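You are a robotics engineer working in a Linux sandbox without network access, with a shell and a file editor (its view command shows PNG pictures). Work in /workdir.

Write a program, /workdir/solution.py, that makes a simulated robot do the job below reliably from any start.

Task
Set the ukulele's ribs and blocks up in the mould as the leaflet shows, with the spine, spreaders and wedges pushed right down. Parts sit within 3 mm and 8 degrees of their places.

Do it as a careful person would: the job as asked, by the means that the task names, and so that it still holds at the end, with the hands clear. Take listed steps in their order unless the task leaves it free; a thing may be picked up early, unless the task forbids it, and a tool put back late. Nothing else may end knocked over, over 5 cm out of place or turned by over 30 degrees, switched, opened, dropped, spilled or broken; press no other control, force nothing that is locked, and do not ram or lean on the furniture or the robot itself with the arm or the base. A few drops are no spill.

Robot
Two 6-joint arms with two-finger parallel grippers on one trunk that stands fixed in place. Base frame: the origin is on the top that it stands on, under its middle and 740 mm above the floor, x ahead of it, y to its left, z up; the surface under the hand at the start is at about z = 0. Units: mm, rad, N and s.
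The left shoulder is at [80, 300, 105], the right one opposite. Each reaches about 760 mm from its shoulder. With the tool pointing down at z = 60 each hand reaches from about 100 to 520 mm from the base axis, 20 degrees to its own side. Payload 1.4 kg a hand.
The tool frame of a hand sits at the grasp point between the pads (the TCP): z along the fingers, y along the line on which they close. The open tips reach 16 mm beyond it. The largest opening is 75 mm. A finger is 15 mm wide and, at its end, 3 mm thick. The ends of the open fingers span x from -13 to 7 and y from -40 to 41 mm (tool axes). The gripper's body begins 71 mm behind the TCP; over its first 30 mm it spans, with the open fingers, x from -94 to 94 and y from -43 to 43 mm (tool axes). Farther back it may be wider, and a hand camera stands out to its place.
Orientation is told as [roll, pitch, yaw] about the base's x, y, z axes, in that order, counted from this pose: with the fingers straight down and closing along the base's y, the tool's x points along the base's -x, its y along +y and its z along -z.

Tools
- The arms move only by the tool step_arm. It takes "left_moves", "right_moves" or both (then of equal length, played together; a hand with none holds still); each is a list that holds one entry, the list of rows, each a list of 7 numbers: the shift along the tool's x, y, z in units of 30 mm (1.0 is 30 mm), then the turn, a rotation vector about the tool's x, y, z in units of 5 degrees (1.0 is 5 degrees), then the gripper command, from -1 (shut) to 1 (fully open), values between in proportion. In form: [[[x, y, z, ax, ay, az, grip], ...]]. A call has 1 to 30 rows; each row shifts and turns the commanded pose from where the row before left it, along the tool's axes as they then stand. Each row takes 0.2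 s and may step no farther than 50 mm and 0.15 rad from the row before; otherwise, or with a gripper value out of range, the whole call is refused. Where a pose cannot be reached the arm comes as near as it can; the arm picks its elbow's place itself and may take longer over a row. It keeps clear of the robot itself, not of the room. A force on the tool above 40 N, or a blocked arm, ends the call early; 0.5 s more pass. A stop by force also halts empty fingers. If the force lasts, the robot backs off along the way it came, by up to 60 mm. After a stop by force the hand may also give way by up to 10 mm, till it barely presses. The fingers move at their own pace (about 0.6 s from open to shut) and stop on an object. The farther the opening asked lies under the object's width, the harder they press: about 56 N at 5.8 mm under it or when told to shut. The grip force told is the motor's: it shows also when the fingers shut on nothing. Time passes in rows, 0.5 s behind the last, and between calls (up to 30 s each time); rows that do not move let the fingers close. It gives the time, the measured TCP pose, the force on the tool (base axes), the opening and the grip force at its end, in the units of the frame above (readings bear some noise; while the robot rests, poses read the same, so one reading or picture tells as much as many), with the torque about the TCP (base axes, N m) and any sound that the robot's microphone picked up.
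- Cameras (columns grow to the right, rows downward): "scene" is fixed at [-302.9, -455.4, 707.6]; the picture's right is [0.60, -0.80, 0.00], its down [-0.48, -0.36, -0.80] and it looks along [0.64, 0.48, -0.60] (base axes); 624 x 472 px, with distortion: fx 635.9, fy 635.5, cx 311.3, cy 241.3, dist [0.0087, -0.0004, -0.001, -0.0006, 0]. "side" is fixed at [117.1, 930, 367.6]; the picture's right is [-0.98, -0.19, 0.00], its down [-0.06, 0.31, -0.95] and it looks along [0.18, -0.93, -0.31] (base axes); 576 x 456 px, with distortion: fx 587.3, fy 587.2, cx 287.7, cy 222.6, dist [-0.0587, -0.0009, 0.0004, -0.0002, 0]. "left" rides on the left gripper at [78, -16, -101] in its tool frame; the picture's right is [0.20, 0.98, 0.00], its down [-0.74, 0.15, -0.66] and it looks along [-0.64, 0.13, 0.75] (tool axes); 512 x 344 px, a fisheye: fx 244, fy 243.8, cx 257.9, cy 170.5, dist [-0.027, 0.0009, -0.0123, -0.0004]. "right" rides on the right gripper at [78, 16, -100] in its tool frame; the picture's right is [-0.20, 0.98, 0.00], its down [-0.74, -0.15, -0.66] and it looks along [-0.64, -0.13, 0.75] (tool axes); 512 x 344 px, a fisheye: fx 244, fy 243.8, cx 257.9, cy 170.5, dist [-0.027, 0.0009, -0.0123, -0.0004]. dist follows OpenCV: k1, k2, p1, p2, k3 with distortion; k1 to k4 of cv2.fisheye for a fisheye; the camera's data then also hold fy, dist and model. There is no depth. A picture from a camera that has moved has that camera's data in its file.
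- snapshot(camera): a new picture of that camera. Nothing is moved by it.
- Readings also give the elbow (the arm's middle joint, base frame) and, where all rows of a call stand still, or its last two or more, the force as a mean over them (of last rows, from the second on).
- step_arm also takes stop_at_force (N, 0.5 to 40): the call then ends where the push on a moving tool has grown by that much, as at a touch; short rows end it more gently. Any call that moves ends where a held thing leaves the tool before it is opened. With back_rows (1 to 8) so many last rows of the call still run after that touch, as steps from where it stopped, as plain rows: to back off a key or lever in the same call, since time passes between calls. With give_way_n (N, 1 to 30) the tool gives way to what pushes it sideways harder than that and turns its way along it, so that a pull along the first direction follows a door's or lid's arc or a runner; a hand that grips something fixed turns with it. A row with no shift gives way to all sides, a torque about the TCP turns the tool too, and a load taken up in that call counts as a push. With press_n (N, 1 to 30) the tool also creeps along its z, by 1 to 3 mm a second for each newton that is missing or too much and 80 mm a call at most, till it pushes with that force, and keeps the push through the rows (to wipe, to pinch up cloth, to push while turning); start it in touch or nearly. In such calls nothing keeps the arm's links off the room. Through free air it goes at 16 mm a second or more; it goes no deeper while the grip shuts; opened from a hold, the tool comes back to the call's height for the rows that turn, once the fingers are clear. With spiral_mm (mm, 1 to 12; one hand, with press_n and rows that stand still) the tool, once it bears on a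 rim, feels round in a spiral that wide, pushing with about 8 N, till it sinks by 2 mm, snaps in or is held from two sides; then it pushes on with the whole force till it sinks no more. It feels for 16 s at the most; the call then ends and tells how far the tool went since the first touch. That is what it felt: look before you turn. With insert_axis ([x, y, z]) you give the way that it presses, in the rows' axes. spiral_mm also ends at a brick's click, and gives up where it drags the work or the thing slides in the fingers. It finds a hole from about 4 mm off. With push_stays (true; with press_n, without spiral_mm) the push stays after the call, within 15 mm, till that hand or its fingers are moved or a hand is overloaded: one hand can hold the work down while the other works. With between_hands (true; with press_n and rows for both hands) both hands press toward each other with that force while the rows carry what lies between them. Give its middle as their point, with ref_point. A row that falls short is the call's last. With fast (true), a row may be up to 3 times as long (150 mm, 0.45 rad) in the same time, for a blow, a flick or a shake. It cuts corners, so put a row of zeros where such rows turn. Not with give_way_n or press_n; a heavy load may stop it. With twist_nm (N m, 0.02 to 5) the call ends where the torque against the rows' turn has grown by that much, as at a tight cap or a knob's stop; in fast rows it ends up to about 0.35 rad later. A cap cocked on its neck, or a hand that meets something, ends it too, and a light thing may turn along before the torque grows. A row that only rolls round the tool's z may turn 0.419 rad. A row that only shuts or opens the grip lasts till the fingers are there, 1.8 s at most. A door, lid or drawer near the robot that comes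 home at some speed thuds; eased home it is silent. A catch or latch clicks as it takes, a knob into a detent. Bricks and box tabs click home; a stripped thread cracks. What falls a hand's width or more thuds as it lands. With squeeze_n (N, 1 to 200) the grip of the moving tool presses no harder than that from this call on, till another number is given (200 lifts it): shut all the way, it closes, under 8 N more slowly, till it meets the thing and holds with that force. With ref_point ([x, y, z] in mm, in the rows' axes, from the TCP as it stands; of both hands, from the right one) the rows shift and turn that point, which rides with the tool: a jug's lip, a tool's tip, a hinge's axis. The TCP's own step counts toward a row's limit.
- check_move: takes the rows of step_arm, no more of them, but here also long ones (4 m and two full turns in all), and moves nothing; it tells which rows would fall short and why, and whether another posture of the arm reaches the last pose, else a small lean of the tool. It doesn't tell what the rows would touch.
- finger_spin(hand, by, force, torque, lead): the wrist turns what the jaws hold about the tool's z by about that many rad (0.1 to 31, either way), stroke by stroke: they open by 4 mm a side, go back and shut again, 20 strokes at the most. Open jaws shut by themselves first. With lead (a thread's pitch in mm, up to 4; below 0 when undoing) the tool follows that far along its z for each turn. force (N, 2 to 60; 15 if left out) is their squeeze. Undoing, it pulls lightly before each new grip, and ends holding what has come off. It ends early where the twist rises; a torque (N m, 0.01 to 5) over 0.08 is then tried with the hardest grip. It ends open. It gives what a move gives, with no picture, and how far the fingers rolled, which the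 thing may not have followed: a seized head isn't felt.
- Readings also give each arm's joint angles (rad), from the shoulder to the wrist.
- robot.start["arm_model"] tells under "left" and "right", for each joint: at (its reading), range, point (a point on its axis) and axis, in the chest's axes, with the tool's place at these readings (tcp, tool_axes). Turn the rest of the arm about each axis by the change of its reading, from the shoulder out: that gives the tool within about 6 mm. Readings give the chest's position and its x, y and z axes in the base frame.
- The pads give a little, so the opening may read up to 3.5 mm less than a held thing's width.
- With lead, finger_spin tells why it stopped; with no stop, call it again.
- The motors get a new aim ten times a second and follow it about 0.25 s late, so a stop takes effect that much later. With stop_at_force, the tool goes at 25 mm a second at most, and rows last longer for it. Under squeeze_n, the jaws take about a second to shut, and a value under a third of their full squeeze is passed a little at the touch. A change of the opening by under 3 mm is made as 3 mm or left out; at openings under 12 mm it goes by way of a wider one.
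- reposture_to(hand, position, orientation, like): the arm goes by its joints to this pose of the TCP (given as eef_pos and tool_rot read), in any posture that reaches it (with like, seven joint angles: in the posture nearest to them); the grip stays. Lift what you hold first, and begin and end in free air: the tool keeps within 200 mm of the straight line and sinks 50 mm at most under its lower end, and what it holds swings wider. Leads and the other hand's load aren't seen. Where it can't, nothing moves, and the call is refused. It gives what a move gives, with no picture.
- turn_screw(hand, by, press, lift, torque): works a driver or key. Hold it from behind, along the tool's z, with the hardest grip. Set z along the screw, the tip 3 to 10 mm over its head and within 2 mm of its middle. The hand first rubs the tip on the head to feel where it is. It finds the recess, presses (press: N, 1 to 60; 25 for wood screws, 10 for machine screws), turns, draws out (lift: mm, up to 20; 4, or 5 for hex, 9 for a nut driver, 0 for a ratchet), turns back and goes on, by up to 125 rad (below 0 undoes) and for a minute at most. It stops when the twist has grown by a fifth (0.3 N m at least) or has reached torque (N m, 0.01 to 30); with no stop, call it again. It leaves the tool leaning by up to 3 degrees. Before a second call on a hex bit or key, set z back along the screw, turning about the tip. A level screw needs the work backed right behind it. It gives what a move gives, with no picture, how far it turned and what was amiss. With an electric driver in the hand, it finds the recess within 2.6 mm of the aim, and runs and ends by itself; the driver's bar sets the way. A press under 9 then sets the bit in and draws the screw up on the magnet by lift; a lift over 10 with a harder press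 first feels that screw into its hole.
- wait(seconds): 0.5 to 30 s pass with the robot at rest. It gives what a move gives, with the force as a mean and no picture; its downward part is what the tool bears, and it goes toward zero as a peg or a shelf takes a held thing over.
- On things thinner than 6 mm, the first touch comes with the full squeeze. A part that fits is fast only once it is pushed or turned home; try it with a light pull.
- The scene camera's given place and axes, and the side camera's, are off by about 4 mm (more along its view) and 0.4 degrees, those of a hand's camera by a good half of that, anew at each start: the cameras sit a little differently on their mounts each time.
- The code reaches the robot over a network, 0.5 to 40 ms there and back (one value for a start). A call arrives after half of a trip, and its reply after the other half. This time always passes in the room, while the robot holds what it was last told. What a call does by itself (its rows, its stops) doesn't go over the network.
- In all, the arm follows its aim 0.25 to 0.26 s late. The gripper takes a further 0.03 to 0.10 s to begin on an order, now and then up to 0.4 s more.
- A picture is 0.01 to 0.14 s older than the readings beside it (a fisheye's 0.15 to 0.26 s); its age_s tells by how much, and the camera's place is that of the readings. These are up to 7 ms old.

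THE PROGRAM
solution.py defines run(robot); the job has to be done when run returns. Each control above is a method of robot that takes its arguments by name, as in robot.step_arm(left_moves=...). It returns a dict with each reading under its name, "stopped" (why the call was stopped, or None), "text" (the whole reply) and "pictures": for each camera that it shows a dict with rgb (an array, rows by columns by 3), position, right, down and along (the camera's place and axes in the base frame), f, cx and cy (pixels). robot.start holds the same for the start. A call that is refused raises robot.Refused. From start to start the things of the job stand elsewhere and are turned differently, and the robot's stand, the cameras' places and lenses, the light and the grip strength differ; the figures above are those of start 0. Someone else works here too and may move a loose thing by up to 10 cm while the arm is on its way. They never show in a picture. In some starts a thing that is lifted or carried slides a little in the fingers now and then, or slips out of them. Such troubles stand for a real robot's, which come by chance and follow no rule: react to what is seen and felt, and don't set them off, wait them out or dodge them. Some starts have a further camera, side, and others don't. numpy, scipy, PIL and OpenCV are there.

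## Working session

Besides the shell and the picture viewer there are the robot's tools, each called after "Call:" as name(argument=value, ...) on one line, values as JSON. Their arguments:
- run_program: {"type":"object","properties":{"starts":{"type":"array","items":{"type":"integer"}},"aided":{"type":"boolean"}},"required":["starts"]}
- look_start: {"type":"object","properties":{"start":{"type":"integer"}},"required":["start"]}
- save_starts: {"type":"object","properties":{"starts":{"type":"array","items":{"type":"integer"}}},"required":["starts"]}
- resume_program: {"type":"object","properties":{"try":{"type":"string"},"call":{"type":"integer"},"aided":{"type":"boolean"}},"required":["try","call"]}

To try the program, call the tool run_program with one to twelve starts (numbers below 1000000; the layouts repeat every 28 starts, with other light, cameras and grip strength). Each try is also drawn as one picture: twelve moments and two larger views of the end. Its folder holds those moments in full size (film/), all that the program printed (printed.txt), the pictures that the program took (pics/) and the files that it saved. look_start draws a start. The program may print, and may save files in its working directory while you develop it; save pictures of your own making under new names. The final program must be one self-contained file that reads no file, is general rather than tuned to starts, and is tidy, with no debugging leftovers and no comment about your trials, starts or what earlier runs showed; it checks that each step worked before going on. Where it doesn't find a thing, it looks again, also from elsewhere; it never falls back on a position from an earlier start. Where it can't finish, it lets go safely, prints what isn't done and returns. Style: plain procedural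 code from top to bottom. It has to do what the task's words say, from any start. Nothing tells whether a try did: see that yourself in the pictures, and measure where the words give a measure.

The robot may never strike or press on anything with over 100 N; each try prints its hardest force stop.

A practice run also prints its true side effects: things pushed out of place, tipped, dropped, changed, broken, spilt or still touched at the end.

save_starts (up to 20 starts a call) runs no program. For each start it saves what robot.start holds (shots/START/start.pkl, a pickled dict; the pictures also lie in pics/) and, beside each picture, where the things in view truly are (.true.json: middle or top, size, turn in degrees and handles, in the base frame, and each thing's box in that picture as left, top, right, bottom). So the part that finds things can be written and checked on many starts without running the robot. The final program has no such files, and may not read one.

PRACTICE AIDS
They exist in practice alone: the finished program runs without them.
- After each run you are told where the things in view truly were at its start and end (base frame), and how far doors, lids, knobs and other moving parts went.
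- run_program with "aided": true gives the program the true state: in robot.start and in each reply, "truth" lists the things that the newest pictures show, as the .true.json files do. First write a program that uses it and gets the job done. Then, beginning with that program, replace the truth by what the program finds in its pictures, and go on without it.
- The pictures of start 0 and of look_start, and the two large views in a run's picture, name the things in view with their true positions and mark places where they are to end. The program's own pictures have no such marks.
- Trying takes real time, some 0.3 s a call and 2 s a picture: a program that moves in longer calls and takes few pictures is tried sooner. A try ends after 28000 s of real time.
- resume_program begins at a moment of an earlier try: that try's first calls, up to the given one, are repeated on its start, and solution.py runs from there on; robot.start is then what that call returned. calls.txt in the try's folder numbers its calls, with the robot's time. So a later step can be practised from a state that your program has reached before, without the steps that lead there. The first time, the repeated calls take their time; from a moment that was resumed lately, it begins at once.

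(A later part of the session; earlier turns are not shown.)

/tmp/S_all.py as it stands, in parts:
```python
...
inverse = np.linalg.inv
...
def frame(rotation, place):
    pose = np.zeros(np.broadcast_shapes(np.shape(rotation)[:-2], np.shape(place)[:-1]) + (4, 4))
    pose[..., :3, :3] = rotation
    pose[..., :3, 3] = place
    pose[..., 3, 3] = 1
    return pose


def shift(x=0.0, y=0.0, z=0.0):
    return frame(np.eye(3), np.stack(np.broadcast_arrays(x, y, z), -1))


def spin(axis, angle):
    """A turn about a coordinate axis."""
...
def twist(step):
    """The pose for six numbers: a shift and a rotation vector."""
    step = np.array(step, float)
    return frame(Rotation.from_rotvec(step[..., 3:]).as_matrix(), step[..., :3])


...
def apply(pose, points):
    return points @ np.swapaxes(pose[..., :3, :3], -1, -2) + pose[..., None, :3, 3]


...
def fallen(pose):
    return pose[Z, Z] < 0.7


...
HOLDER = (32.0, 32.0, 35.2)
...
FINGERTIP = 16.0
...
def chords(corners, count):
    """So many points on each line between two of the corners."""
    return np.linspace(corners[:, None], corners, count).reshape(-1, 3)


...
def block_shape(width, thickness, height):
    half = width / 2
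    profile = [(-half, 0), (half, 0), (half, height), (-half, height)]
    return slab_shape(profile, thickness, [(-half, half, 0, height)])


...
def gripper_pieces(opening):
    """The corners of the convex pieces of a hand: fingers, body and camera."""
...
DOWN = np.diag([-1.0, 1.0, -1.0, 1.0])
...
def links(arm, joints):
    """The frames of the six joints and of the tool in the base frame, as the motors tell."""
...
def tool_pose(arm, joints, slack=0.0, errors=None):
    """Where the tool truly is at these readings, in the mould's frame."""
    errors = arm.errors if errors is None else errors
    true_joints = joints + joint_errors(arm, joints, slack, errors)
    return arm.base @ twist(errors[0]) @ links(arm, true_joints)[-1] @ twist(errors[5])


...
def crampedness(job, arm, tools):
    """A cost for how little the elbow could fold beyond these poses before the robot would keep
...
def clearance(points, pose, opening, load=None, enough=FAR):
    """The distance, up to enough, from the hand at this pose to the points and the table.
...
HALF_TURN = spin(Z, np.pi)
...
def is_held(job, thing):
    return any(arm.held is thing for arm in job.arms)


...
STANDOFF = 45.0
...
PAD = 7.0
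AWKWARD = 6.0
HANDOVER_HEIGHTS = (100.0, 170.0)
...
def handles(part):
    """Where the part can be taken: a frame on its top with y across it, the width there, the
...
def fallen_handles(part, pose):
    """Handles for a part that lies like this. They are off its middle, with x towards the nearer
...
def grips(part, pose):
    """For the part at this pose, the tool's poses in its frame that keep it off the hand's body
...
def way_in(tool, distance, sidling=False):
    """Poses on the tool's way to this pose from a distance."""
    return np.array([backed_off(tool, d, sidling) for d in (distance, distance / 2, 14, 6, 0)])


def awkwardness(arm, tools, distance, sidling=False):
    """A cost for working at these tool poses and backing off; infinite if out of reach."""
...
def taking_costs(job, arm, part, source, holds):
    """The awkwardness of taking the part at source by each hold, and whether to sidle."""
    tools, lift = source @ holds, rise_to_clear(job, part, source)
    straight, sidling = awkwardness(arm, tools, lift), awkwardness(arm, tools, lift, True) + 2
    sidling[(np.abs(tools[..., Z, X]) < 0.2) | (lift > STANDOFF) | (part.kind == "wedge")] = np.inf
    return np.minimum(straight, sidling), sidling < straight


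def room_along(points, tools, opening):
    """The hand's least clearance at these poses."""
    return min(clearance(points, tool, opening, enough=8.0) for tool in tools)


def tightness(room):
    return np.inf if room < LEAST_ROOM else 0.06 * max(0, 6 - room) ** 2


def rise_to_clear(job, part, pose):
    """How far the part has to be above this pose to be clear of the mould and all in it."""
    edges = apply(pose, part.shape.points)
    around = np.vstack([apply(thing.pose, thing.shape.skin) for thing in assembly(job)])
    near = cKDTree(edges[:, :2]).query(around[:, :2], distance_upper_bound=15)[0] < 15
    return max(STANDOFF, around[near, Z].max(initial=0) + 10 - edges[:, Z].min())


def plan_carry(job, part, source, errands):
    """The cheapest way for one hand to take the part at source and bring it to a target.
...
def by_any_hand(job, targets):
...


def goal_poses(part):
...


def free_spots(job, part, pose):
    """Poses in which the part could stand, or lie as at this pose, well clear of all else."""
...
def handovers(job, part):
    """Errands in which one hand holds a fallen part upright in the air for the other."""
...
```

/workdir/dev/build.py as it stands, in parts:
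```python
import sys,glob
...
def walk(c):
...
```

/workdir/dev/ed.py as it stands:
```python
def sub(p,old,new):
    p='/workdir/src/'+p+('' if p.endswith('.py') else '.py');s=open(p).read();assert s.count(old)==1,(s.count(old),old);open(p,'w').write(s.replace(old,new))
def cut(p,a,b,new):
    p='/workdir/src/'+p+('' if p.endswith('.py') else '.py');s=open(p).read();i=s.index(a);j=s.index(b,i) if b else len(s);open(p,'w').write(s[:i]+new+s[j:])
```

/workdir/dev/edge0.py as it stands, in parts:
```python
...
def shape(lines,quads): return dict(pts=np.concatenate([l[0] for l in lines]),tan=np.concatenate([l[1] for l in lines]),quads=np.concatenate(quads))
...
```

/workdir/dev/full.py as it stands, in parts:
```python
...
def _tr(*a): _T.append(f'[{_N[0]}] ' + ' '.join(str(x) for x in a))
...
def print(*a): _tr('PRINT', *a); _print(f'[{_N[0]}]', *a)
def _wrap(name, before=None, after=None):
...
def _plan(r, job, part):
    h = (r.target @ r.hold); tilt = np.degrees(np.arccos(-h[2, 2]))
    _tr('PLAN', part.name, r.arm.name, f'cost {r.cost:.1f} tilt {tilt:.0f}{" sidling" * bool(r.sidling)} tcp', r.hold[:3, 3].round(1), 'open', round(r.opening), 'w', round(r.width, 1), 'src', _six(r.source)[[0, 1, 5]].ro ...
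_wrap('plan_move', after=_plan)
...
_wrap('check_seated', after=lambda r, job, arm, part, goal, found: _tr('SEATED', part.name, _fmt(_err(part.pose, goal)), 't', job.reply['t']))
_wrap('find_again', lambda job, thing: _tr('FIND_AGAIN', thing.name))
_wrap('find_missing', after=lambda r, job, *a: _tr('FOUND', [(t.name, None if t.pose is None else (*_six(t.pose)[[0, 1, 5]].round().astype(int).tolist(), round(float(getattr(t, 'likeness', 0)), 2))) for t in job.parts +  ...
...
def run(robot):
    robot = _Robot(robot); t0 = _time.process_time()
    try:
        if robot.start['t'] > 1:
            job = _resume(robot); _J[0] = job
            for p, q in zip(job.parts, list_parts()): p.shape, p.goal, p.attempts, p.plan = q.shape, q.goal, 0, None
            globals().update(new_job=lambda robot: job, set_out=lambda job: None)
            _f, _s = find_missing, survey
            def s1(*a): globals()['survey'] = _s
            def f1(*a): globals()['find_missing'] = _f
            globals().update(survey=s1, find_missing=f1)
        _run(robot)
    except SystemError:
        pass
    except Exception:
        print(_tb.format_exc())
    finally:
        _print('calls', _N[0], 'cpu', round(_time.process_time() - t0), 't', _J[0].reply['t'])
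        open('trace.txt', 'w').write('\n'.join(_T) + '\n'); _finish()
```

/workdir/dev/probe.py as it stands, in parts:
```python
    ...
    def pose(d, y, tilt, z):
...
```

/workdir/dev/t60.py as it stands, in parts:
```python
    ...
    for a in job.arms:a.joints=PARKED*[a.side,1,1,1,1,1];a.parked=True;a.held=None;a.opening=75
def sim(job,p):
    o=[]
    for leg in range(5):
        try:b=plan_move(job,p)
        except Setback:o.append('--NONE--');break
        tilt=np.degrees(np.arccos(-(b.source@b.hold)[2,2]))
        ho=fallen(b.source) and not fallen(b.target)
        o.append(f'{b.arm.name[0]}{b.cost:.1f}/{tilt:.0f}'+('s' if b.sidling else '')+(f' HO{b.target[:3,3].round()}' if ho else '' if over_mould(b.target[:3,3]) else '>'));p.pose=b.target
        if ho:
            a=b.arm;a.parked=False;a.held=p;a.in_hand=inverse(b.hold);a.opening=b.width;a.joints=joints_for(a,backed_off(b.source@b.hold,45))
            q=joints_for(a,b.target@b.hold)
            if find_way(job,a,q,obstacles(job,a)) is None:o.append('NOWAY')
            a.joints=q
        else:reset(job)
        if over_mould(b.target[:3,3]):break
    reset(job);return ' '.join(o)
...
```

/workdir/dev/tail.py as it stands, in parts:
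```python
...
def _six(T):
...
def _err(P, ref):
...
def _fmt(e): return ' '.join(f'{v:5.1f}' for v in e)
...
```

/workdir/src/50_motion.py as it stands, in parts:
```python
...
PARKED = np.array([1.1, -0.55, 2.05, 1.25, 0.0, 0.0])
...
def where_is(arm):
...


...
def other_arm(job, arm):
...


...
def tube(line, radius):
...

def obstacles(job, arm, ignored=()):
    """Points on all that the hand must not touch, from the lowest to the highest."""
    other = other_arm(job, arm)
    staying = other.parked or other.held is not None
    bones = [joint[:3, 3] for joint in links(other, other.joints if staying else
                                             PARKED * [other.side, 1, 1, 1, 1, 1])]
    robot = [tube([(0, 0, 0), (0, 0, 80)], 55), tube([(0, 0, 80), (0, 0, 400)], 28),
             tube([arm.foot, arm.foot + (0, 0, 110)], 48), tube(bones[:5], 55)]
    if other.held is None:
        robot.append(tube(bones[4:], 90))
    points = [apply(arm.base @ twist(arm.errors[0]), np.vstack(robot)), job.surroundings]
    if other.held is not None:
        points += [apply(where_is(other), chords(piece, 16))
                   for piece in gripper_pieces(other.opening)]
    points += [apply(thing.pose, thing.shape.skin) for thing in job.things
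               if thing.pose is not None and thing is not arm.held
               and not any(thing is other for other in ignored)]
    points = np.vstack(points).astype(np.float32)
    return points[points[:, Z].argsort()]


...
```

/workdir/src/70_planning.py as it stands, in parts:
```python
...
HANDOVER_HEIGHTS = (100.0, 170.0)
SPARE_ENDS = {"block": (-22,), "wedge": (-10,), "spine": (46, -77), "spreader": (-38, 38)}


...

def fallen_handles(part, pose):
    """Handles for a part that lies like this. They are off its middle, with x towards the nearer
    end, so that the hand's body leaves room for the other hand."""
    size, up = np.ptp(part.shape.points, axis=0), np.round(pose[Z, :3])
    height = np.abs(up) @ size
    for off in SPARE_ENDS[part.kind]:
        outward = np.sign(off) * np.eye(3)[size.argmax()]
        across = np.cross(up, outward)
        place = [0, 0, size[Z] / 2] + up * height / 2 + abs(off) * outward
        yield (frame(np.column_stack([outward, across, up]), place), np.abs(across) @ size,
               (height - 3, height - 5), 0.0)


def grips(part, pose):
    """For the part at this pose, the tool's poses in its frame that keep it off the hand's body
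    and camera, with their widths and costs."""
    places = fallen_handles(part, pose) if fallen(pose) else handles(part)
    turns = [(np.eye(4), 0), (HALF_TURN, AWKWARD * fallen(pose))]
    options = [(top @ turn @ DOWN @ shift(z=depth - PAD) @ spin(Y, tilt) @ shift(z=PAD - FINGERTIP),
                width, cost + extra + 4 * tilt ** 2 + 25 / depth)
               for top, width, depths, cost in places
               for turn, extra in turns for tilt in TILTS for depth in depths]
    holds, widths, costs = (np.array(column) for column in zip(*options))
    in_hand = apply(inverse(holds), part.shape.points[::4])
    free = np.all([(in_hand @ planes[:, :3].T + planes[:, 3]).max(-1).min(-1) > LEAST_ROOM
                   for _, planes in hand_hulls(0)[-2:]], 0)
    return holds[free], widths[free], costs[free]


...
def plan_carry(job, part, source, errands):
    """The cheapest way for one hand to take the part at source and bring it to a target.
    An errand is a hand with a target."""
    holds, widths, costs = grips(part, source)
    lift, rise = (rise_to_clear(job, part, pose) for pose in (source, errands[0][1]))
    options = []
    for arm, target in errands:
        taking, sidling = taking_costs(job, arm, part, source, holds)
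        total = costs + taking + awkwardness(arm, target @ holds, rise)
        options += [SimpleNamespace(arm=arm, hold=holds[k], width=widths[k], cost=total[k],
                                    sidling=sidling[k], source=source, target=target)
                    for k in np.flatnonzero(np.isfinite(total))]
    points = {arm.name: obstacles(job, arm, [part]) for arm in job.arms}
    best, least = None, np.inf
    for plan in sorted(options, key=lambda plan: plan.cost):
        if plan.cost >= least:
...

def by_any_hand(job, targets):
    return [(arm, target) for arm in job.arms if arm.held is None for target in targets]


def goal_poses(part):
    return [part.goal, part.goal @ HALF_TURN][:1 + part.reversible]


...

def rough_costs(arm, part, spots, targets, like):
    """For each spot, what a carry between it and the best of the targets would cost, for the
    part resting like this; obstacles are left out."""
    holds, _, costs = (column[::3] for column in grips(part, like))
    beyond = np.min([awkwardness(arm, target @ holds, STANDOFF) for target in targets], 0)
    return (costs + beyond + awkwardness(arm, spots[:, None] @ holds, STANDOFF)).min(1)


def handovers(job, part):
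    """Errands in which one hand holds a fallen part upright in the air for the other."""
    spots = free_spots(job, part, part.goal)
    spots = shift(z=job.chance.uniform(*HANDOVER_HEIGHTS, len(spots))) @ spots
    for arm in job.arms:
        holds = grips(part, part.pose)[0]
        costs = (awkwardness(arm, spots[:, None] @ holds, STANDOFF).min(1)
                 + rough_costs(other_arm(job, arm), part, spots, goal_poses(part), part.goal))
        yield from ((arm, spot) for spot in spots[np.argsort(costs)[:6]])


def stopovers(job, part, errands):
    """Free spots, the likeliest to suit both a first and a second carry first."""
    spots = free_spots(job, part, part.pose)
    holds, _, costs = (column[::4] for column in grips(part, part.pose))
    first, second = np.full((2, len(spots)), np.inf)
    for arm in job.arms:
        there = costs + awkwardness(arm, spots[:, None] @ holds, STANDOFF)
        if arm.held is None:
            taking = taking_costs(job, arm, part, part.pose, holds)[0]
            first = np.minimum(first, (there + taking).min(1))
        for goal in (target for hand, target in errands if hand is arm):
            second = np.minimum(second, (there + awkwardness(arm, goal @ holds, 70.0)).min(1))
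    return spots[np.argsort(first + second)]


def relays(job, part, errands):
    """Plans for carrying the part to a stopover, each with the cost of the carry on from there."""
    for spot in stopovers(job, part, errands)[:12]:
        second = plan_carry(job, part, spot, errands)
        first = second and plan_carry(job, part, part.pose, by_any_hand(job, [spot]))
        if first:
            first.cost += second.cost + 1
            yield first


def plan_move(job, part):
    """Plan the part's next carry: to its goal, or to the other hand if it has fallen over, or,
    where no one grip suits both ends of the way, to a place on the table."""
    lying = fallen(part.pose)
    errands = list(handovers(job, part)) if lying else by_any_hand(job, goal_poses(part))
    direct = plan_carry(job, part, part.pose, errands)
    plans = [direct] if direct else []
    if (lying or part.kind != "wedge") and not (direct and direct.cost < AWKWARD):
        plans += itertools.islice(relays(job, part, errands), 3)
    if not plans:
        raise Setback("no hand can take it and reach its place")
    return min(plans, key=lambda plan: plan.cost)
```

```bash
cat > /tmp/e1.py <<'E'
from ed import *
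sub('70_planning','''SPARE_ENDS = {"block": (-22,), "wedge": (-10,), "spine": (46, -77), "spreader": (-38, 38)}
''','''
# Where one hand can hold a part and leave room for the other: how far from the part's middle
# along its length, and to which end the back of the hand points.
SPARE_ENDS = {"block": [(-26, 1)], "wedge": [(-13, 1)], "spine": [(46, 1), (-77, -1)],
              "spreader": [(38, 1), (-38, -1)]}
''')
cut('70_planning','def fallen_handles','def grips','''def fallen_handles(part, pose):
    """The handles of a part that lies like this."""
    size, up = np.ptp(part.shape.points, axis=0), np.round(pose[Z, :3])
    lengthwise, height = np.eye(3)[size.argmax()], np.abs(up) @ size
    for off, way in SPARE_ENDS[part.kind]:
        across = np.cross(up, way * lengthwise)
        place = [0, 0, size[Z] / 2] + up * height / 2 + off * lengthwise
        yield (frame(np.column_stack([way * lengthwise, across, up]), place),
               np.abs(across) @ size, (height - 3, height - 5), 0.0)


''')
cut('50_motion','def obstacles','    points += [apply(thing.pose','''def obstacles(job, arm, ignored=()):
    """Points on all that the hand must not touch, from the lowest to the highest. The other arm
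    is taken to be parked, unless it holds something that is not ignored."""
    other = other_arm(job, arm)
    holding = other.held is not None and other.held not in ignored
    bones = [joint[:3, 3] for joint in links(other, other.joints if other.parked or holding else
                                             PARKED * [other.side, 1, 1, 1, 1, 1])]
    robot = [tube([(0, 0, 0), (0, 0, 80)], 55), tube([(0, 0, 80), (0, 0, 400)], 28),
             tube([arm.foot, arm.foot + (0, 0, 110)], 48), tube(bones[:5], 55)]
    if other.held is None:
        robot.append(tube(bones[4:], 90))
    points = [apply(arm.base @ twist(arm.errors[0]), np.vstack(robot)), job.surroundings]
    if other.held is not None:
        points += [apply(where_is(other), chords(piece, 16))
                   for piece in gripper_pieces(other.opening)]
''')
E
cd /workdir; grep -n "obstacles(" src/*.py; sed -n '/^def obstacles/,/^@functools/p' src/50_motion.py
```

```text
src/50_motion.py:139:def obstacles(job, arm, ignored=()):
src/50_motion.py:253:    stops = find_way(job, arm, goal, obstacles(job, arm))
src/60_looking.py:107:    in_the_way = obstacles(job, arm)
src/70_planning.py:127:    points = {arm.name: obstacles(job, arm, [part]) for arm in job.arms}
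src/70_planning.py:161:    points = np.vstack([obstacles(job, arm, [part]) for arm in job.arms])
src/70_planning.py:171:    points = obstacles(job, arm)
src/75_handling.py:48:    if room_along(obstacles(job, arm, [part]), way_in(aim(0), 20, plan.sidling), plan.opening) < 0:
def obstacles(job, arm, ignored=()):
    """Points on all that the hand must not touch, from the lowest to the highest."""
    other = other_arm(job, arm)
    staying = other.parked or other.held is not None
    bones = [joint[:3, 3] for joint in links(other, other.joints if staying else
                                             PARKED * [other.side, 1, 1, 1, 1, 1])]
    robot = [tube([(0, 0, 0), (0, 0, 80)], 55), tube([(0, 0, 80), (0, 0, 400)], 28),
             tube([arm.foot, arm.foot + (0, 0, 110)], 48), tube(bones[:5], 55)]
    if other.held is None:
        robot.append(tube(bones[4:], 90))
    points = [apply(arm.base @ twist(arm.errors[0]), np.vstack(robot)), job.surroundings]
    if other.held is not None:
        points += [apply(where_is(other), chords(piece, 16))
                   for piece in gripper_pieces(other.opening)]
    points += [apply(thing.pose, thing.shape.skin) for thing in job.things
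               if thing.pose is not None and thing is not arm.held
               and not any(thing is other for other in ignored)]
    points = np.vstack(points).astype(np.float32)
    return points[points[:, Z].argsort()]


@functools.lru_cache(None)
```

```bash
cat > /tmp/e2.py <<'E'
s=open('/tmp/e1.py').read();exec(s[:s.index("cut('50_motion'")])
cut('50_motion','def obstacles','    points += [apply(thing.pose','''def obstacles(job, arm, ignored=(), other_parked=False):
    """Points on all that the hand must not touch, from the lowest to the highest; with
    other_parked, as they will be once the other arm is parked."""
    other = other_arm(job, arm)
    joints = PARKED * [other.side, 1, 1, 1, 1, 1] if other_parked else other.joints
    robot = [tube([(0, 0, 0), (0, 0, 80)], 55), tube([(0, 0, 80), (0, 0, 400)], 28),
             tube([arm.foot, arm.foot + (0, 0, 110)], 48),
             tube([joint[:3, 3] for joint in links(other, joints)[:5]], 55)]
    hand = np.vstack([chords(piece, 12) for piece in gripper_pieces(other.opening)])
    points = [apply(arm.base @ twist(arm.errors[0]), np.vstack(robot)),
              apply(tool_pose(other, joints), hand), job.surroundings]
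''')
cut('70_planning','    points = {arm.name: obstacles','def by_any_hand','''    held_out = is_held(job, part)
    scenes = {arm.name: [obstacles(job, arm, [part], parked) for parked in (not held_out, True)]
              for arm in job.arms}
    best, least = None, np.inf
    for plan in sorted(options, key=lambda plan: plan.cost):
        if plan.cost >= least:
            break
        (now, then), load = scenes[plan.arm.name], (part.shape, inverse(plan.hold))
        taking = way_in(source @ plan.hold, lift, plan.sidling)
        placing = way_in(plan.target @ plan.hold, rise)
        plan.cost += tightness(min(room_along(then, placing, plan.width + gap) for gap in (8, 0)))
        if plan.cost >= least or plan.sidling and clearance(now, taking[0], plan.width, load) < 6:
            continue
        plan.cost, plan.opening = min(
            (plan.cost + tightness(room_along(now, taking, plan.width + gap)) + 0.05 * (20 - gap),
             plan.width + gap) for gap in (20, 14, 9))
        for tools in [taking] if held_out else [taking, placing]:
            plan.cost += crampedness(job, plan.arm, tools) if plan.cost < least else 0.0
        if plan.cost < least:
            best, least = plan, plan.cost
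    return best


''')
sub('70_planning','np.vstack([obstacles(job, arm, [part]) for arm in job.arms])','np.vstack([obstacles(job, arm, [part], other_parked=True) for arm in job.arms])')
cut('70_planning','def rough_costs','def stopovers','''def handovers(job, part):
    """Errands in which one hand holds a fallen part upright in the air for the other."""
    spots = free_spots(job, part, part.goal)
    spots = shift(z=job.chance.uniform(*HANDOVER_HEIGHTS, len(spots))) @ spots
    for giver, taker in (job.arms, job.arms[::-1]):
        holds, _, costs = grips(part, part.pose)
        giving = (costs + awkwardness(giver, spots[:, None] @ holds, STANDOFF)).min(1)
        holds, _, costs = (column[::4] for column in grips(part, part.goal))
        onward = np.min([awkwardness(taker, goal @ holds, 70.0) for goal in goal_poses(part)], 0)
        costs = costs + np.minimum(onward, 2 * AWKWARD)
        costs = giving + (costs + awkwardness(taker, spots[:, None] @ holds, STANDOFF)).min(1)
        yield from ((giver, spots[k]) for k in np.argsort(costs)[:4] if costs[k] < costs.min() + 2)


''')
sub('70_planning','''    direct = plan_carry(job, part, part.pose, errands)
''','''    direct = errands and plan_carry(job, part, part.pose, errands)
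''')
E
cd /workdir/dev; PYTHONPATH=.:$PYTHONPATH python3 /tmp/e2.py; (timeout 500 python3 t60.py 0 1 2 3 > /tmp/a.txt 2>&1 & timeout 500 python3 t60.py 4 5 6 7 > /tmp/b.txt 2>&1; wait); cat /tmp/a.txt /tmp/b.txt
```

```text
0 [310. 120.] tail block [-191.  113.] --NONE-- 26s
0 [310. 120.] long spreader [ 93. 302.] l2.3/0 HO[   9. -265.  112.] r3.1/24 4s
0 [310. 120.] medium spreader [-104.  266.] l2.3/0 HO[ -60. -235.  129.] r7.8/24> l3.2/16 38s
0 [310. 120.] neck wedge [ 86. 182.] l3.7/8 HO[  11. -193.  131.] --NONE-- 3s
1 [360. -30.] neck block [-130. -198.] r2.2/0 HO[-209.   50.  156.] l3.8/40 4s
1 [360. -30.] spine [  89. -344.] r3.5/24 HO[-85. 285. 103.] --NONE-- 60s
1 [360. -30.] short spreader [-125. -368.] r2.3/0 HO[ 34. 217. 139.] l3.2/24 5s
1 [360. -30.] tail wedge [  88. -171.] r3.6/16 HO[-13. 265. 134.] l3.8/28 3s
2 [310.  20.] tail block [-193.   19.] l14.0/24> l3.4/0 HO[  22. -287.  106.] r3.4/16 25s
2 [310.  20.] long spreader [ 78. 275.] l2.9/8 HO[   2. -275.  110.] r2.5/16 4s
2 [310.  20.] medium spreader [-93. 292.] l2.3/0 HO[  42. -287.  105.] r3.3/16 5s
2 [310.  20.] neck wedge [ 86. 184.] l14.9/8> l3.6/8 HO[-179.   16.  142.] r3.4/32 8s
3 [ 360. -230.] neck block [ -67. -170.] r2.0/0 HO[-182.  218.  148.] --NONE-- 7s
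3 [ 360. -230.] spine [ -55. -345.] r2.0/0 HO[-43. 280. 153.] --NONE-- 4s
3 [ 360. -230.] short spreader [-185. -267.] r2.3/0 HO[-46. 200. 149.] --NONE-- 8s
3 [ 360. -230.] tail wedge [  30. -146.] r3.9/8 HO[ 95. 277. 133.] --NONE-- 3s
4 [310.  20.] tail block [-50. 138.] --NONE-- 34s
4 [310.  20.] long spreader [189. 306.] l6.2/8> l2.3/0 HO[ -17. -247.  106.] r2.5/16 14s
4 [310.  20.] medium spreader [-198.  162.] r10.5/8 HO[-46. 231. 100.] l3.4/16 13s
4 [310.  20.] neck wedge [ 66. 181.] l3.8/24 HO[ 100. -287.  126.] --NONE-- 4s
5 [360. -30.] neck block [ -56. -158.] r3.3/8 HO[-209.   50.  165.] l3.8/40 5s
5 [360. -30.] spine [  65. -363.] r3.6/32 HO[-185.   97.  141.] l5.2/28> l1.6/16 16s
5 [360. -30.] short spreader [-124. -291.] r2.3/0 HO[ 31. 275. 134.] l3.3/16 5s
5 [360. -30.] tail wedge [  87. -186.] r2.7/0 HO[-160.  168.  104.] l3.7/28 4s
6 [360. 120.] tail block [-185.  164.] --NONE-- 12s
6 [360. 120.] long spreader [131. 314.] l3.1/16 HO[ -23. -255.  130.] r3.1/28 4s
6 [360. 120.] medium spreader [-36. 248.] l2.3/0 HO[ -47. -208.  161.] --NONE-- 27s
6 [360. 120.] neck wedge [ 53. 189.] l2.7/0 HO[ -83. -253.  103.] --NONE-- 3s
7 [360. 120.] neck block [ -76. -154.] r6.7/16> r2.9/8 HO[-196.  -76.  109.] l3.1/24 11s
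7 [360. 120.] spine [  12. -294.] l4.0/24 HO[ -60. -235.  164.] r4.9/32 3s
7 [360. 120.] short spreader [-228. -258.] r2.3/0 HO[-12. 245. 140.] l3.2/24 5s
7 [360. 120.] tail wedge [  68. -185.] --NONE-- 22s
```

```bash
cd /workdir/dev; cat > t62.py <<'E'
import sys
src=open('/workdir/dev/t60.py').read()
src=src.replace("except Setback:o.append('--NONE--');break","except Setback:o.append('--NONE--');diag(job,p);break")
diagsrc='''
def diag(job,p):
    M=p.pose;H,w,hc=grips(p,M)
    for b in job.arms:
        if b.held is not None:print('   giver hold',inverse(b.in_hand)[:3,3].round(),inverse(b.in_hand)[:3,0].round(2),inverse(b.in_hand)[:3,2].round(2));continue
        t=taking_costs(job,b,p,M,H)[0];P=obstacles(job,b,[p],not is_held(job,p))
        ks=np.flatnonzero(np.isfinite(t));ok=[k for k in ks if room_along(P,way_in(M@H[k],rise_to_clear(job,p,M)),w[k]+9)>2]
        x=''
        if not fallen(M):
            g=np.min([awkwardness(b,G@H,70) for G in goal_poses(p)],0);Q=obstacles(job,b,[p],True)
            gk=[k for k in np.flatnonzero(np.isfinite(g)) if max(room_along(Q,way_in(G@H[k],70),w[k]+8) for G in goal_poses(p) if np.isfinite(awkwardness(b,G@H[k],70)))>2]
            x=f'goal reach {np.isfinite(g).sum()} free {len(gk)} both-reach {len(set(gk)&set(ks))} both-free {len(set(gk)&set(ok))}'
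        print('   ',b.name,'holds',len(H),'reach',len(ks),'free',len(ok),x)
    if fallen(M):print('    errands',[(a.name,six(s)[[0,1,2,5]].round().tolist()) for a,s in handovers(job,p)])
'''
src=src.replace("def sim(",diagsrc+"def sim(")
exec(src)
E
(timeout 500 python3 t62.py 0 3 7 > /tmp/a.txt 2>&1 & timeout 500 python3 t62.py 4 6 1 > /tmp/b.txt 2>&1; wait); cat /tmp/a.txt /tmp/b.txt | grep -v "^[0-9].*[0-9]> [lr][0-9.]*/[0-9]* [0-9]*s$" | cut -c1-330
```

```text
    left holds 68 reach 10 free 0 
    right holds 68 reach 12 free 0 
    errands [('left', [42.0, -244.0, 107.0, -1.0]), ('left', [66.0, -247.0, 100.0, -9.0]), ('left', [-153.0, -201.0, 109.0, 9.0]), ('left', [-11.0, -190.0, 107.0, -18.0]), ('right', [-133.0, -174.0, 102.0, -163.0]), ('right', [28.0, 238.0, 113.0, 130.0]), ('right', [-32.0, -171.0, 102.0, 171.0]), ('right', [-162.0, -233.0, 116.0
0 [310. 120.] tail block [-191.  113.] --NONE-- 28s
0 [310. 120.] long spreader [ 93. 302.] l2.3/0 HO[  58. -232.  129.] r3.1/24 4s
   giver hold [-13.   0.  32.] [-0.14  0.   -0.99] [ 0.99  0.   -0.14]
    right holds 1020 reach 32 free 0 goal reach 92 free 4 both-reach 2 both-free 0
0 [310. 120.] neck wedge [ 86. 182.] l3.7/8 HO[ 113. -146.  135.] --NONE-- 3s
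    left holds 1360 reach 90 free 90 goal reach 0 free 0 both-reach 0 both-free 0
   giver hold [ 0. 12. 10.] [ 0. -0. -1.] [ 0. -1. -0.]
3 [ 360. -230.] neck block [ -67. -170.] r2.0/0 HO[-182.  218.  148.] --NONE-- 8s
    left holds 513 reach 106 free 42 goal reach 0 free 0 both-reach 0 both-free 0
   giver hold [46. 12. 20.] [-1. -0. -0.] [-0. -1. -0.]
3 [ 360. -230.] spine [ -55. -345.] r2.0/0 HO[-43. 280. 153.] --NONE-- 5s
    left holds 1104 reach 175 free 32 goal reach 16 free 0 both-reach 0 both-free 0
   giver hold [38. 13. 23.] [-1. -0. -0.] [-0. -1. -0.]
3 [ 360. -230.] short spreader [-185. -267.] r2.3/0 HO[-46. 200. 149.] --NONE-- 10s
    left holds 1020 reach 46 free 0 goal reach 62 free 0 both-reach 0 both-free 0
   giver hold [-13.   0.  32.] [-0.14  0.   -0.99] [ 0.99  0.   -0.14]
3 [ 360. -230.] tail wedge [  30. -146.] r3.9/8 HO[ 95. 277. 133.] --NONE-- 4s
7 [360. 120.] neck block [ -76. -154.] r6.7/16> r2.9/8 HO[-196.  -76.  109.] l3.1/24 10s
7 [360. 120.] spine [  12. -294.] l4.0/24 HO[ -60. -235.  164.] r4.9/32 3s
7 [360. 120.] short spreader [-228. -258.] r2.3/0 HO[-12. 245. 140.] l3.2/24 4s
    left holds 68 reach 24 free 0 
    right holds 68 reach 16 free 0 
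    errands [('left', [55.0, -283.0, 122.0, 2.0]), ('left', [84.0, -282.0, 158.0, 13.0]), ('left', [-116.0, -267.0, 145.0, -117.0]), ('left', [-140.0, -183.0, 149.0, -98.0]), ('right', [4.0, 274.0, 110.0, 57.0]), ('right', [-163.0, -153.0, 133.0, 92.0]), ('right', [-202.0, -186.0, 120.0, 83.0]), ('right', [45.0, 219.0, 127.0, 34
7 [360. 120.] tail wedge [  68. -185.] --NONE-- 22s
    left holds 68 reach 50 free 0 
    right holds 68 reach 14 free 0 
    errands [('left', [-27.0, -194.0, 113.0, -34.0]), ('left', [-35.0, -178.0, 107.0, -6.0]), ('left', [-19.0, -152.0, 120.0, -29.0]), ('left', [-25.0, -158.0, 123.0, -29.0]), ('right', [3.0, 179.0, 102.0, -140.0]), ('right', [4.0, 253.0, 100.0, -148.0]), ('right', [59.0, 255.0, 103.0, 141.0]), ('right', [-3.0, 225.0, 117.0, 95.
4 [310.  20.] tail block [-50. 138.] --NONE-- 38s
4 [310.  20.] long spreader [189. 306.] l6.4/8> l2.3/0 HO[ -31. -227.  114.] r2.5/16 9s
4 [310.  20.] medium spreader [-198.  162.] r10.5/8 HO[ -6. 271. 116.] l3.2/16 11s
4 [310.  20.] neck wedge [ 66. 181.] l2.7/0 HO[ -17. -287.  118.] r3.3/28 3s
    left holds 68 reach 20 free 5 
    right holds 68 reach 6 free 0 
    errands [('left', [9.0, -265.0, 106.0, 62.0]), ('left', [-68.0, -227.0, 146.0, -19.0]), ('left', [-133.0, -237.0, 115.0, -32.0]), ('left', [-197.0, -139.0, 123.0, -19.0]), ('right', [4.0, 159.0, 104.0, 124.0]), ('right', [-225.0, -18.0, 107.0, -134.0]), ('right', [-225.0, -65.0, 140.0, 174.0]), ('right', [-227.0, -150.0, 115
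6 [360. 120.] tail block [-185.  164.] --NONE-- 13s
6 [360. 120.] long spreader [131. 314.] l3.1/16 HO[ -75. -206.  103.] r3.1/28 4s
   giver hold [38. 13. 23.] [-1. -0. -0.] [-0. -1. -0.]
    right holds 1064 reach 315 free 250 goal reach 156 free 0 both-reach 0 both-free 0
6 [360. 120.] medium spreader [-36. 248.] l2.3/0 HO[ -77. -246.  142.] --NONE-- 34s
   giver hold [ 0. 12. 30.] [ 0. -0. -1.] [ 0. -1. -0.]
    right holds 1020 reach 90 free 50 goal reach 0 free 0 both-reach 0 both-free 0
6 [360. 120.] neck wedge [ 53. 189.] l2.7/0 HO[-101. -199.  127.] --NONE-- 4s
1 [360. -30.] neck block [-130. -198.] r2.2/0 HO[-209.   50.  156.] l3.8/40 4s
    left holds 513 reach 186 free 141 goal reach 155 free 59 both-reach 0 both-free 0
   giver hold [-73.  11.  20.] [ 0.91 -0.41  0.  ] [-0.41 -0.91  0.  ]
1 [360. -30.] spine [  89. -344.] r3.5/24 HO[-85. 285. 103.] --NONE-- 60s
1 [360. -30.] short spreader [-125. -368.] r2.3/0 HO[ 34. 217. 139.] l3.2/24 5s
1 [360. -30.] tail wedge [  88. -171.] r3.6/16 HO[-13. 265. 134.] l3.8/28 3s
```

```bash
cat > /tmp/e1.py <<'E'
from ed import *
sub('70_planning','"wedge": [(-13, 1)]','"wedge": [(-23, 1)]')
cut('70_planning','def fallen_handles','    holds, widths, costs = (np.array(column)','''def fallen_handles(part, pose, for_handover):
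    """The handles of a part that lies like this, each with x to the back of the hand."""
    size, up = np.ptp(part.shape.points, axis=0), np.round(pose[Z, :3])
    lengthwise, height = np.eye(3)[size.argmax()], np.abs(up) @ size
    anywhere = itertools.product(np.linspace(-1, 1, 5) * (size.max() / 2 - 8), (1, -1))
    for off, way in SPARE_ENDS[part.kind] if for_handover else anywhere:
        across = np.cross(up, way * lengthwise)
        place = [0, 0, size[Z] / 2] + up * height / 2 + off * lengthwise
        yield (frame(np.column_stack([way * lengthwise, across, up]), place),
               np.abs(across) @ size, (height - 3, height - 5), 0.01 * abs(off))


def grips(part, source, target):
    """The tool's poses in the part's frame for a carry between such poses, with their widths
    and costs. They keep the part off the hand's body and camera."""
    if fallen(source):
        places = fallen_handles(part, source, not fallen(target))
    else:
        places = ((top @ turn, *rest) for top, *rest in handles(part)
                  for turn in (np.eye(4), HALF_TURN))
    options = [(top @ DOWN @ shift(z=depth - PAD) @ spin(Y, tilt) @ shift(z=PAD - FINGERTIP),
                width, cost + 4 * tilt ** 2 + 25 / depth)
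               for top, width, depths, cost in places for tilt in TILTS for depth in depths]
''')
sub('70_planning','holds, widths, costs = grips(part, source)','holds, widths, costs = grips(part, source, errands[0][1])')
sub('70_planning','''    for arm, target in errands:
''','''    for arm, target in (errand for errand in errands if errand[0].held is None or not held_out):
''')
sub('70_planning','''    held_out = is_held(job, part)
    scenes''','''    scenes''')
sub('70_planning','''    options = []
    for arm, target''','''    held_out, options = is_held(job, part) and source is part.pose, []
    for arm, target''')
cut('70_planning','def by_any_hand','def goal_poses','')
cut('70_planning','def handovers','def stopovers','''def onward_costs(job, arm, part, holds):
    """For each hold, a rough cost of bringing the part to its goal, by a stopover if need be."""
    points, costs = obstacles(job, arm, [part], other_parked=True), []
    for goal in goal_poses(part):
        reach = awkwardness(arm, goal @ holds, 70.0)
        costs.append([cost + tightness(room_along(points, [goal @ hold], 24)) if cost < np.inf
                      else cost for cost, hold in zip(reach, holds)])
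    return np.minimum(np.min(costs, 0), 2 * AWKWARD)


def handovers(job, part):
    """Errands in which one hand holds a fallen part upright in the air for the other."""
    spots = free_spots(job, part, part.goal)
    spots = shift(z=job.chance.uniform(*HANDOVER_HEIGHTS, len(spots))) @ spots
    totals = []
    for giver, taker in (job.arms, job.arms[::-1]):
        holds, _, costs = grips(part, part.pose, part.goal)
        giving = (costs + awkwardness(giver, spots[:, None] @ holds, STANDOFF)).min(1)
        holds, _, costs = (column[::3] for column in grips(part, part.goal, part.goal))
        costs = costs + onward_costs(job, taker, part, holds)
        totals.append(giving + (costs + awkwardness(taker, spots[:, None] @ holds, STANDOFF)).min(1))
    return [(giver, spots[k]) for giver, total in zip(job.arms, totals)
            for k in np.argsort(total)[:4] if total[k] < np.min(totals) + 3]


''')
sub('70_planning','grips(part, part.pose))','grips(part, part.pose, part.pose))')
sub('70_planning','by_any_hand(job, [spot]))','[(arm, spot) for arm in job.arms])')
sub('70_planning','''    errands = list(handovers(job, part)) if lying else by_any_hand(job, goal_poses(part))
''','''    errands = handovers(job, part) if lying else list(itertools.product(job.arms, goal_poses(part)))
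''')
E
cd /workdir/dev; PYTHONPATH=.:$PYTHONPATH python3 /tmp/e1.py; sed -i 's/H,w,hc=grips(p,M)/H,w,hc=grips(p,M,M)/' t62.py; (timeout 550 python3 t62.py 0 3 7 2 > /tmp/a.txt 2>&1 & timeout 550 python3 t62.py 4 6 1 5 > /tmp/b.txt 2>&1; wait); cat /tmp/a.txt /tmp/b.txt | cut -c1-230
```

```text
    left holds 340 reach 18 free 0 
    right holds 340 reach 53 free 0 
    errands [('left', [66.0, -247.0, 100.0, -9.0]), ('left', [-133.0, -237.0, 102.0, -32.0]), ('left', [-11.0, -190.0, 107.0, -18.0]), ('left', [58.0, -245.0, 134.0, -22.0]), ('right', [28.0, 238.0, 113.0, 130.0]), ('right', [-162
0 [310. 120.] tail block [-191.  113.] --NONE-- 32s
0 [310. 120.] long spreader [ 93. 302.] l2.7/0 HO[  33. -248.  135.] r3.1/24 6s
0 [310. 120.] medium spreader [-104.  266.] l2.7/0 HO[-127. -272.  121.] r5.0/24> l2.4/8 24s
0 [310. 120.] neck wedge [ 86. 182.] l8.1/0> r3.4/0 HO[ -5. 287. 108.] l8.7/28 15s
3 [ 360. -230.] neck block [ -67. -170.] r5.8/0> l2.5/8 HO[-191.  209.  131.] r3.2/24 13s
3 [ 360. -230.] spine [ -55. -345.] r5.4/0> l2.4/0 HO[-103.  149.  114.] r1.6/16 7s
3 [ 360. -230.] short spreader [-185. -267.] r6.0/0> l2.9/8 HO[-121.  180.  103.] r2.8/16 14s
3 [ 360. -230.] tail wedge [  30. -146.] r8.1/0> l3.4/0 HO[-137.  200.  121.] r3.9/32 10s
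7 [360. 120.] neck block [ -76. -154.] l6.5/8> r2.4/8 HO[-105. -200.  131.] l3.8/32 21s
7 [360. 120.] spine [  12. -294.] l4.5/24 HO[ -49. -281.  146.] r4.7/32 4s
7 [360. 120.] short spreader [-228. -258.] r2.7/0 HO[-93. 174. 149.] l3.2/24 6s
7 [360. 120.] tail wedge [  68. -185.] r9.4/16> l3.4/0 HO[-116. -267.  145.] r5.4/44 17s
    left holds 1360 reach 93 free 0 goal reach 854 free 62 both-reach 11 both-free 0
   giver hold [ 0. 13. 11.] [ 0.    0.14 -0.99] [ 0.   -0.99 -0.14]
2 [310.  20.] tail block [-193.   19.] r10.4/0> r3.9/8 HO[-11. 150. 131.] --NONE-- 72s
2 [310.  20.] long spreader [ 78. 275.] l4.6/24 HO[  -5. -231.  113.] r2.5/16 6s
2 [310.  20.] medium spreader [-93. 292.] l2.8/0 HO[ 111. -285.  118.] r3.3/24 7s
   giver hold [-13.   0.  20.] [ 0.  0. -1.] [ 1.  0. -0.]
    right holds 1020 reach 90 free 1 goal reach 354 free 58 both-reach 29 both-free 1
2 [310.  20.] neck wedge [ 86. 184.] l9.2/0> l3.4/0 HO[  96. -260.  119.] --NONE-- 21s
    left holds 340 reach 218 free 0 
    right holds 340 reach 60 free 0 
    errands [('left', [76.0, -268.0, 122.0, 91.0]), ('left', [43.0, -246.0, 127.0, 81.0]), ('left', [47.0, -256.0, 131.0, 84.0]), ('left', [40.0, -229.0, 127.0, 76.0]), ('right', [3.0, 179.0, 102.0, -140.0]), ('right', [-3.0, 225.
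4 [310.  20.] tail block [-50. 138.] --NONE-- 102s
4 [310.  20.] long spreader [189. 306.] l6.4/0> l2.7/0 HO[ -54. -221.  101.] r2.5/16 12s
4 [310.  20.] medium spreader [-198.  162.] r9.0/8> r2.7/0 HO[-55. 215. 109.] l2.8/16 22s
4 [310.  20.] neck wedge [ 66. 181.] l3.6/16 HO[ -83. -194.  111.] r5.0/32 5s
    left holds 340 reach 118 free 36 
    right holds 340 reach 14 free 0 
    errands [('left', [43.0, -246.0, 127.0, 81.0]), ('left', [113.0, -203.0, 113.0, 105.0]), ('left', [9.0, -265.0, 106.0, 62.0]), ('left', [-133.0, -237.0, 115.0, -32.0]), ('right', [4.0, 159.0, 104.0, 124.0]), ('right', [-225.0,
6 [360. 120.] tail block [-185.  164.] --NONE-- 24s
6 [360. 120.] long spreader [131. 314.] l3.5/16 HO[ -75. -206.  103.] r3.1/28 6s
6 [360. 120.] medium spreader [-36. 248.] l6.3/0> r3.9/16 HO[ 20. 231. 112.] l3.2/16 16s
6 [360. 120.] neck wedge [ 53. 189.] l6.8/0> r3.2/8 HO[ -6. 203. 150.] l3.4/32 12s
1 [360. -30.] neck block [-130. -198.] r2.5/0 HO[-209.   50.  156.] l3.8/40 5s
1 [360. -30.] spine [  89. -344.] r5.7/0> l5.7/0> l2.6/8 HO[ -54. -221.  112.] r1.6/16 13s
1 [360. -30.] short spreader [-125. -368.] r2.7/0 HO[ 16. 237. 104.] l3.2/24 7s
1 [360. -30.] tail wedge [  88. -171.] r7.6/8> r2.9/0 HO[-23. 264. 100.] l3.7/28 15s
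5 [360. -30.] neck block [ -56. -158.] r3.5/8 HO[-209.   50.  165.] l3.8/40 6s
5 [360. -30.] spine [  65. -363.] r5.7/0> l2.7/0 HO[  49. -274.  119.] r1.6/16 7s
5 [360. -30.] short spreader [-124. -291.] r2.7/0 HO[ 26. 226. 149.] l4.3/16 8s
5 [360. -30.] tail wedge [  87. -186.] r3.2/8 HO[ 94. 273. 126.] l3.9/32 4s
```

```bash
cat > /tmp/e1.py <<'E'
from ed import *
sub('50_motion','''    hand = np.vstack([chords(piece, 12) for piece in gripper_pieces(other.opening)])
''','')
sub('50_motion','apply(tool_pose(other, joints), hand), job.surroundings]','hand_points(tool_pose(other, joints), other.opening), job.surroundings]')
sub('50_motion','''    points = np.vstack(points).astype(np.float32)
    return points[points[:, Z].argsort()]
''','''    return by_height(np.vstack(points))
''')
sub('50_motion','def obstacles(','''def hand_points(pose, opening):
    return apply(pose, np.vstack([chords(piece, 12) for piece in gripper_pieces(opening)]))


def by_height(points):
    return points[points[:, Z].argsort()].astype(np.float32)


def obstacles(''')
cut('70_planning','def onward_costs','def stopovers','''def cramps(points, tools):
    return np.array([tightness(room_along(points, [tool], 26)) for tool in tools])


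def receiving_costs(job, arm, part, spots, other_hand):
    """For each spot, a rough cost of taking the part there from the other hand, whose points are
    given in the part's frame, and bringing it to its goal, by a stopover if need be."""
    holds, _, costs = (column[::3] for column in grips(part, part.goal, part.goal))
    points = obstacles(job, arm, [part], other_parked=True)
    onward = [awkwardness(arm, goal @ holds, 70.0) + cramps(points, goal @ holds)
              for goal in goal_poses(part)]
    costs = costs + cramps(other_hand, holds) + np.minimum(np.min(onward, 0), 2 * AWKWARD)
    return (costs + awkwardness(arm, spots[:, None] @ holds, STANDOFF)).min(1)


def handovers(job, part):
    """Errands in which one hand holds a fallen part upright in the air for the other."""
    spots = free_spots(job, part, part.goal)
    spots = shift(z=job.chance.uniform(*HANDOVER_HEIGHTS, len(spots))) @ spots
    holds, widths, costs = grips(part, part.pose, part.goal)
    hand = by_height(hand_points(holds[0], widths[0]))
    totals = [(costs + awkwardness(arm, spots[:, None] @ holds, STANDOFF)).min(1)
              + receiving_costs(job, other_arm(job, arm), part, spots, hand) for arm in job.arms]
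    return [(arm, spots[k]) for arm, total in zip(job.arms, totals)
            for k in np.argsort(total)[:4] if total[k] < np.min(totals) + 3]


''')
E
cd /workdir/dev; PYTHONPATH=.:$PYTHONPATH python3 /tmp/e1.py; (timeout 550 python3 t60.py 2 8 9 10 11 > /tmp/a.txt 2>&1 & timeout 550 python3 t60.py 12 13 14 15 16 > /tmp/b.txt 2>&1; wait); cat /tmp/a.txt /tmp/b.txt | cut -c1-230
cd /workdir; cat >> dev/resume.txt <<'E'
051_start147 479
E
python3 - <<'E'
s=open('/workdir/dev/full.py').read()
s=s.replace("            globals().update(new_job=lambda","            for h in job.holders: h.shape = block_shape(*HOLDER)\n            globals().update(new_job=lambda")
s=s.replace("h = (r.target @ r.hold); tilt","h = ((r.source if fallen(r.source) else r.target) @ r.hold); tilt")
s=s.replace("'src', _six(r.source)[[0, 1, 5]].round(), 'tgt', _six(r.target)[[0, 1, 2, 5]].round())","'src', _six(r.source).round(), 'tgt', _six(r.target).round())")
s=s.replace("_wrap('find_again'","_wrap('sight', after=lambda r, job, view, thing, good=0.6: good == 0.6 and _tr('   sight', thing.name, f'q{r.quality:.2f}/{r.count:.0f}', _fmt(_err(r.pose, thing.pose)), 'fixed' if view.fixed else 'FREE'))\n_wrap('hand_over', lambda job, part: _tr('HAND_OVER'))\n_wrap('find_again'")
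open('/workdir/dev/full.py','w').write(s)
E
python3 dev/build.py tail full
```

```text
2 [310.  20.] tail block [-193.   19.] r10.8/0> r6.9/0> r3.1/16 HO[ 15. 262. 113.] --NONE-- 103s
2 [310.  20.] long spreader [ 78. 275.] l7.1/0> l2.7/0 HO[ -31. -268.  106.] r2.5/16 22s
2 [310.  20.] medium spreader [-93. 292.] l2.7/0 HO[ -47. -195.  103.] r3.3/16 11s
2 [310.  20.] neck wedge [ 86. 184.] l9.2/0> l4.4/16 HO[ -14. -157.  138.] r4.1/40 20s
8 [ 360. -130.] tail block [-90. 271.] r3.2/8 HO[-212.  178.  139.] l4.8/40 8s
8 [ 360. -130.] long spreader [ 60. 276.] l6.0/0> l2.7/0 HO[ -55. -187.  104.] r2.5/16 19s
8 [ 360. -130.] medium spreader [-208.  236.] r6.3/0> l2.7/0 HO[   6. -216.  126.] r3.1/16 22s
8 [ 360. -130.] neck wedge [ 58. 187.] l2.9/0 HO[-129.  186.  109.] r3.2/28 6s
9 [360. 120.] neck block [-214.  -22.] l6.1/8> r2.3/0 HO[-207.  -65.  132.] l3.4/28 21s
9 [360. 120.] spine [  -6. -268.] l2.9/16 HO[ -66. -263.  126.] r4.7/32 6s
9 [360. 120.] short spreader [-227. -265.] r2.7/0 HO[-93. 174. 121.] l3.5/16 11s
9 [360. 120.] tail wedge [  34. -151.] l8.0/8> l2.9/0 HO[ -73. -252.  170.] r5.4/44 35s
10 [ 360. -130.] tail block [-128.  138.] l6.7/0> l2.6/0 HO[-66. 144. 113.] r3.4/28 38s
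10 [ 360. -130.] long spreader [124. 282.] l4.3/24 HO[ -15. -203.  132.] r2.7/16 8s
10 [ 360. -130.] medium spreader [-225.  264.] l6.3/0> l2.7/0 HO[ -19. -258.  127.] r3.2/16 21s
10 [ 360. -130.] neck wedge [ 68. 183.] l8.4/0> l4.2/8 HO[-193.  216.  126.] r3.4/32 16s
11 [360. 120.] neck block [-132. -187.] l5.3/0> r2.3/0 HO[-207.  -65.  132.] l3.4/28 23s
11 [360. 120.] spine [  32. -322.] r5.4/0> l2.4/0 HO[-162. -217.  147.] r4.7/32 12s
11 [360. 120.] short spreader [-160. -341.] r3.0/8 HO[ 55. 221. 108.] l3.6/16 12s
11 [360. 120.] tail wedge [  71. -187.] r10.0/16> l3.4/0 HO[-179. -146.  159.] r5.4/44 21s
12 [360.  70.] tail block [-290.   54.] l7.0/16> l2.7/8 HO[-178. -124.  156.] r3.8/28 24s
12 [360.  70.] long spreader [ 78. 262.] l2.9/0 HO[ -54. -217.  122.] r2.5/16 8s
12 [360.  70.] medium spreader [-181.  337.] l6.8/8> r2.9/8 HO[-40. 237. 112.] l3.1/16 22s
12 [360.  70.] neck wedge [ 72. 181.] l8.3/0> r3.4/0 HO[-215.   29.  157.] l4.1/40 15s
13 [360. 120.] neck block [  -2. -158.] --NONE-- 132s
13 [360. 120.] spine [ 140. -256.] r6.9/8> l2.7/0 HO[ 107. -278.  161.] r4.7/32 12s
13 [360. 120.] short spreader [-215. -261.] r6.4/0> r2.7/0 HO[-46. 202. 119.] l2.9/16 26s
13 [360. 120.] tail wedge [  28. -138.] l3.7/0 HO[-198. -241.  143.] r5.5/44 6s
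14 [310. 120.] tail block [-205.   64.] l12.4/0> l3.1/16 HO[ -11. -190.  145.] r4.7/32 45s
14 [310. 120.] long spreader [ 65. 317.] l2.7/0 HO[ -49. -235.  108.] r3.3/24 10s
14 [310. 120.] medium spreader [-127.  246.] l7.1/8> r7.3/0> r2.9/8 HO[-19. 284. 109.] l2.9/16 38s
14 [310. 120.] neck wedge [ 95. 166.] l8.1/0> l8.1/0> r3.6/0 HO[ -28. -188.  107.] l3.4/32 28s
15 [260.  70.] neck block [ -42. -161.] r4.2/16 HO[ -73. -192.  122.] l3.7/32 12s
15 [260.  70.] spine [  56. -340.] r6.1/8> l2.9/0 HO[  33. -248.  127.] r1.6/16 12s
15 [260.  70.] short spreader [-226. -166.] r6.9/8> r2.8/0 HO[ 82. 228. 116.] l2.9/16 37s
15 [260.  70.] tail wedge [  27. -145.] l3.5/0 HO[ -41. -273.  104.] --NONE-- 7s
16 [360. 120.] tail block [-234.   71.] --NONE-- 36s
16 [360. 120.] long spreader [ 71. 295.] l2.9/0 HO[ -81. -234.  108.] r3.6/24 12s
16 [360. 120.] medium spreader [-113.  261.] l6.0/0> r2.7/0 HO[-78. 263. 118.] l2.8/16 25s
16 [360. 120.] neck wedge [ 56. 191.] l8.5/0> r3.4/0 HO[-190.  -79.  123.] l3.2/28 18s
2316 lines
```

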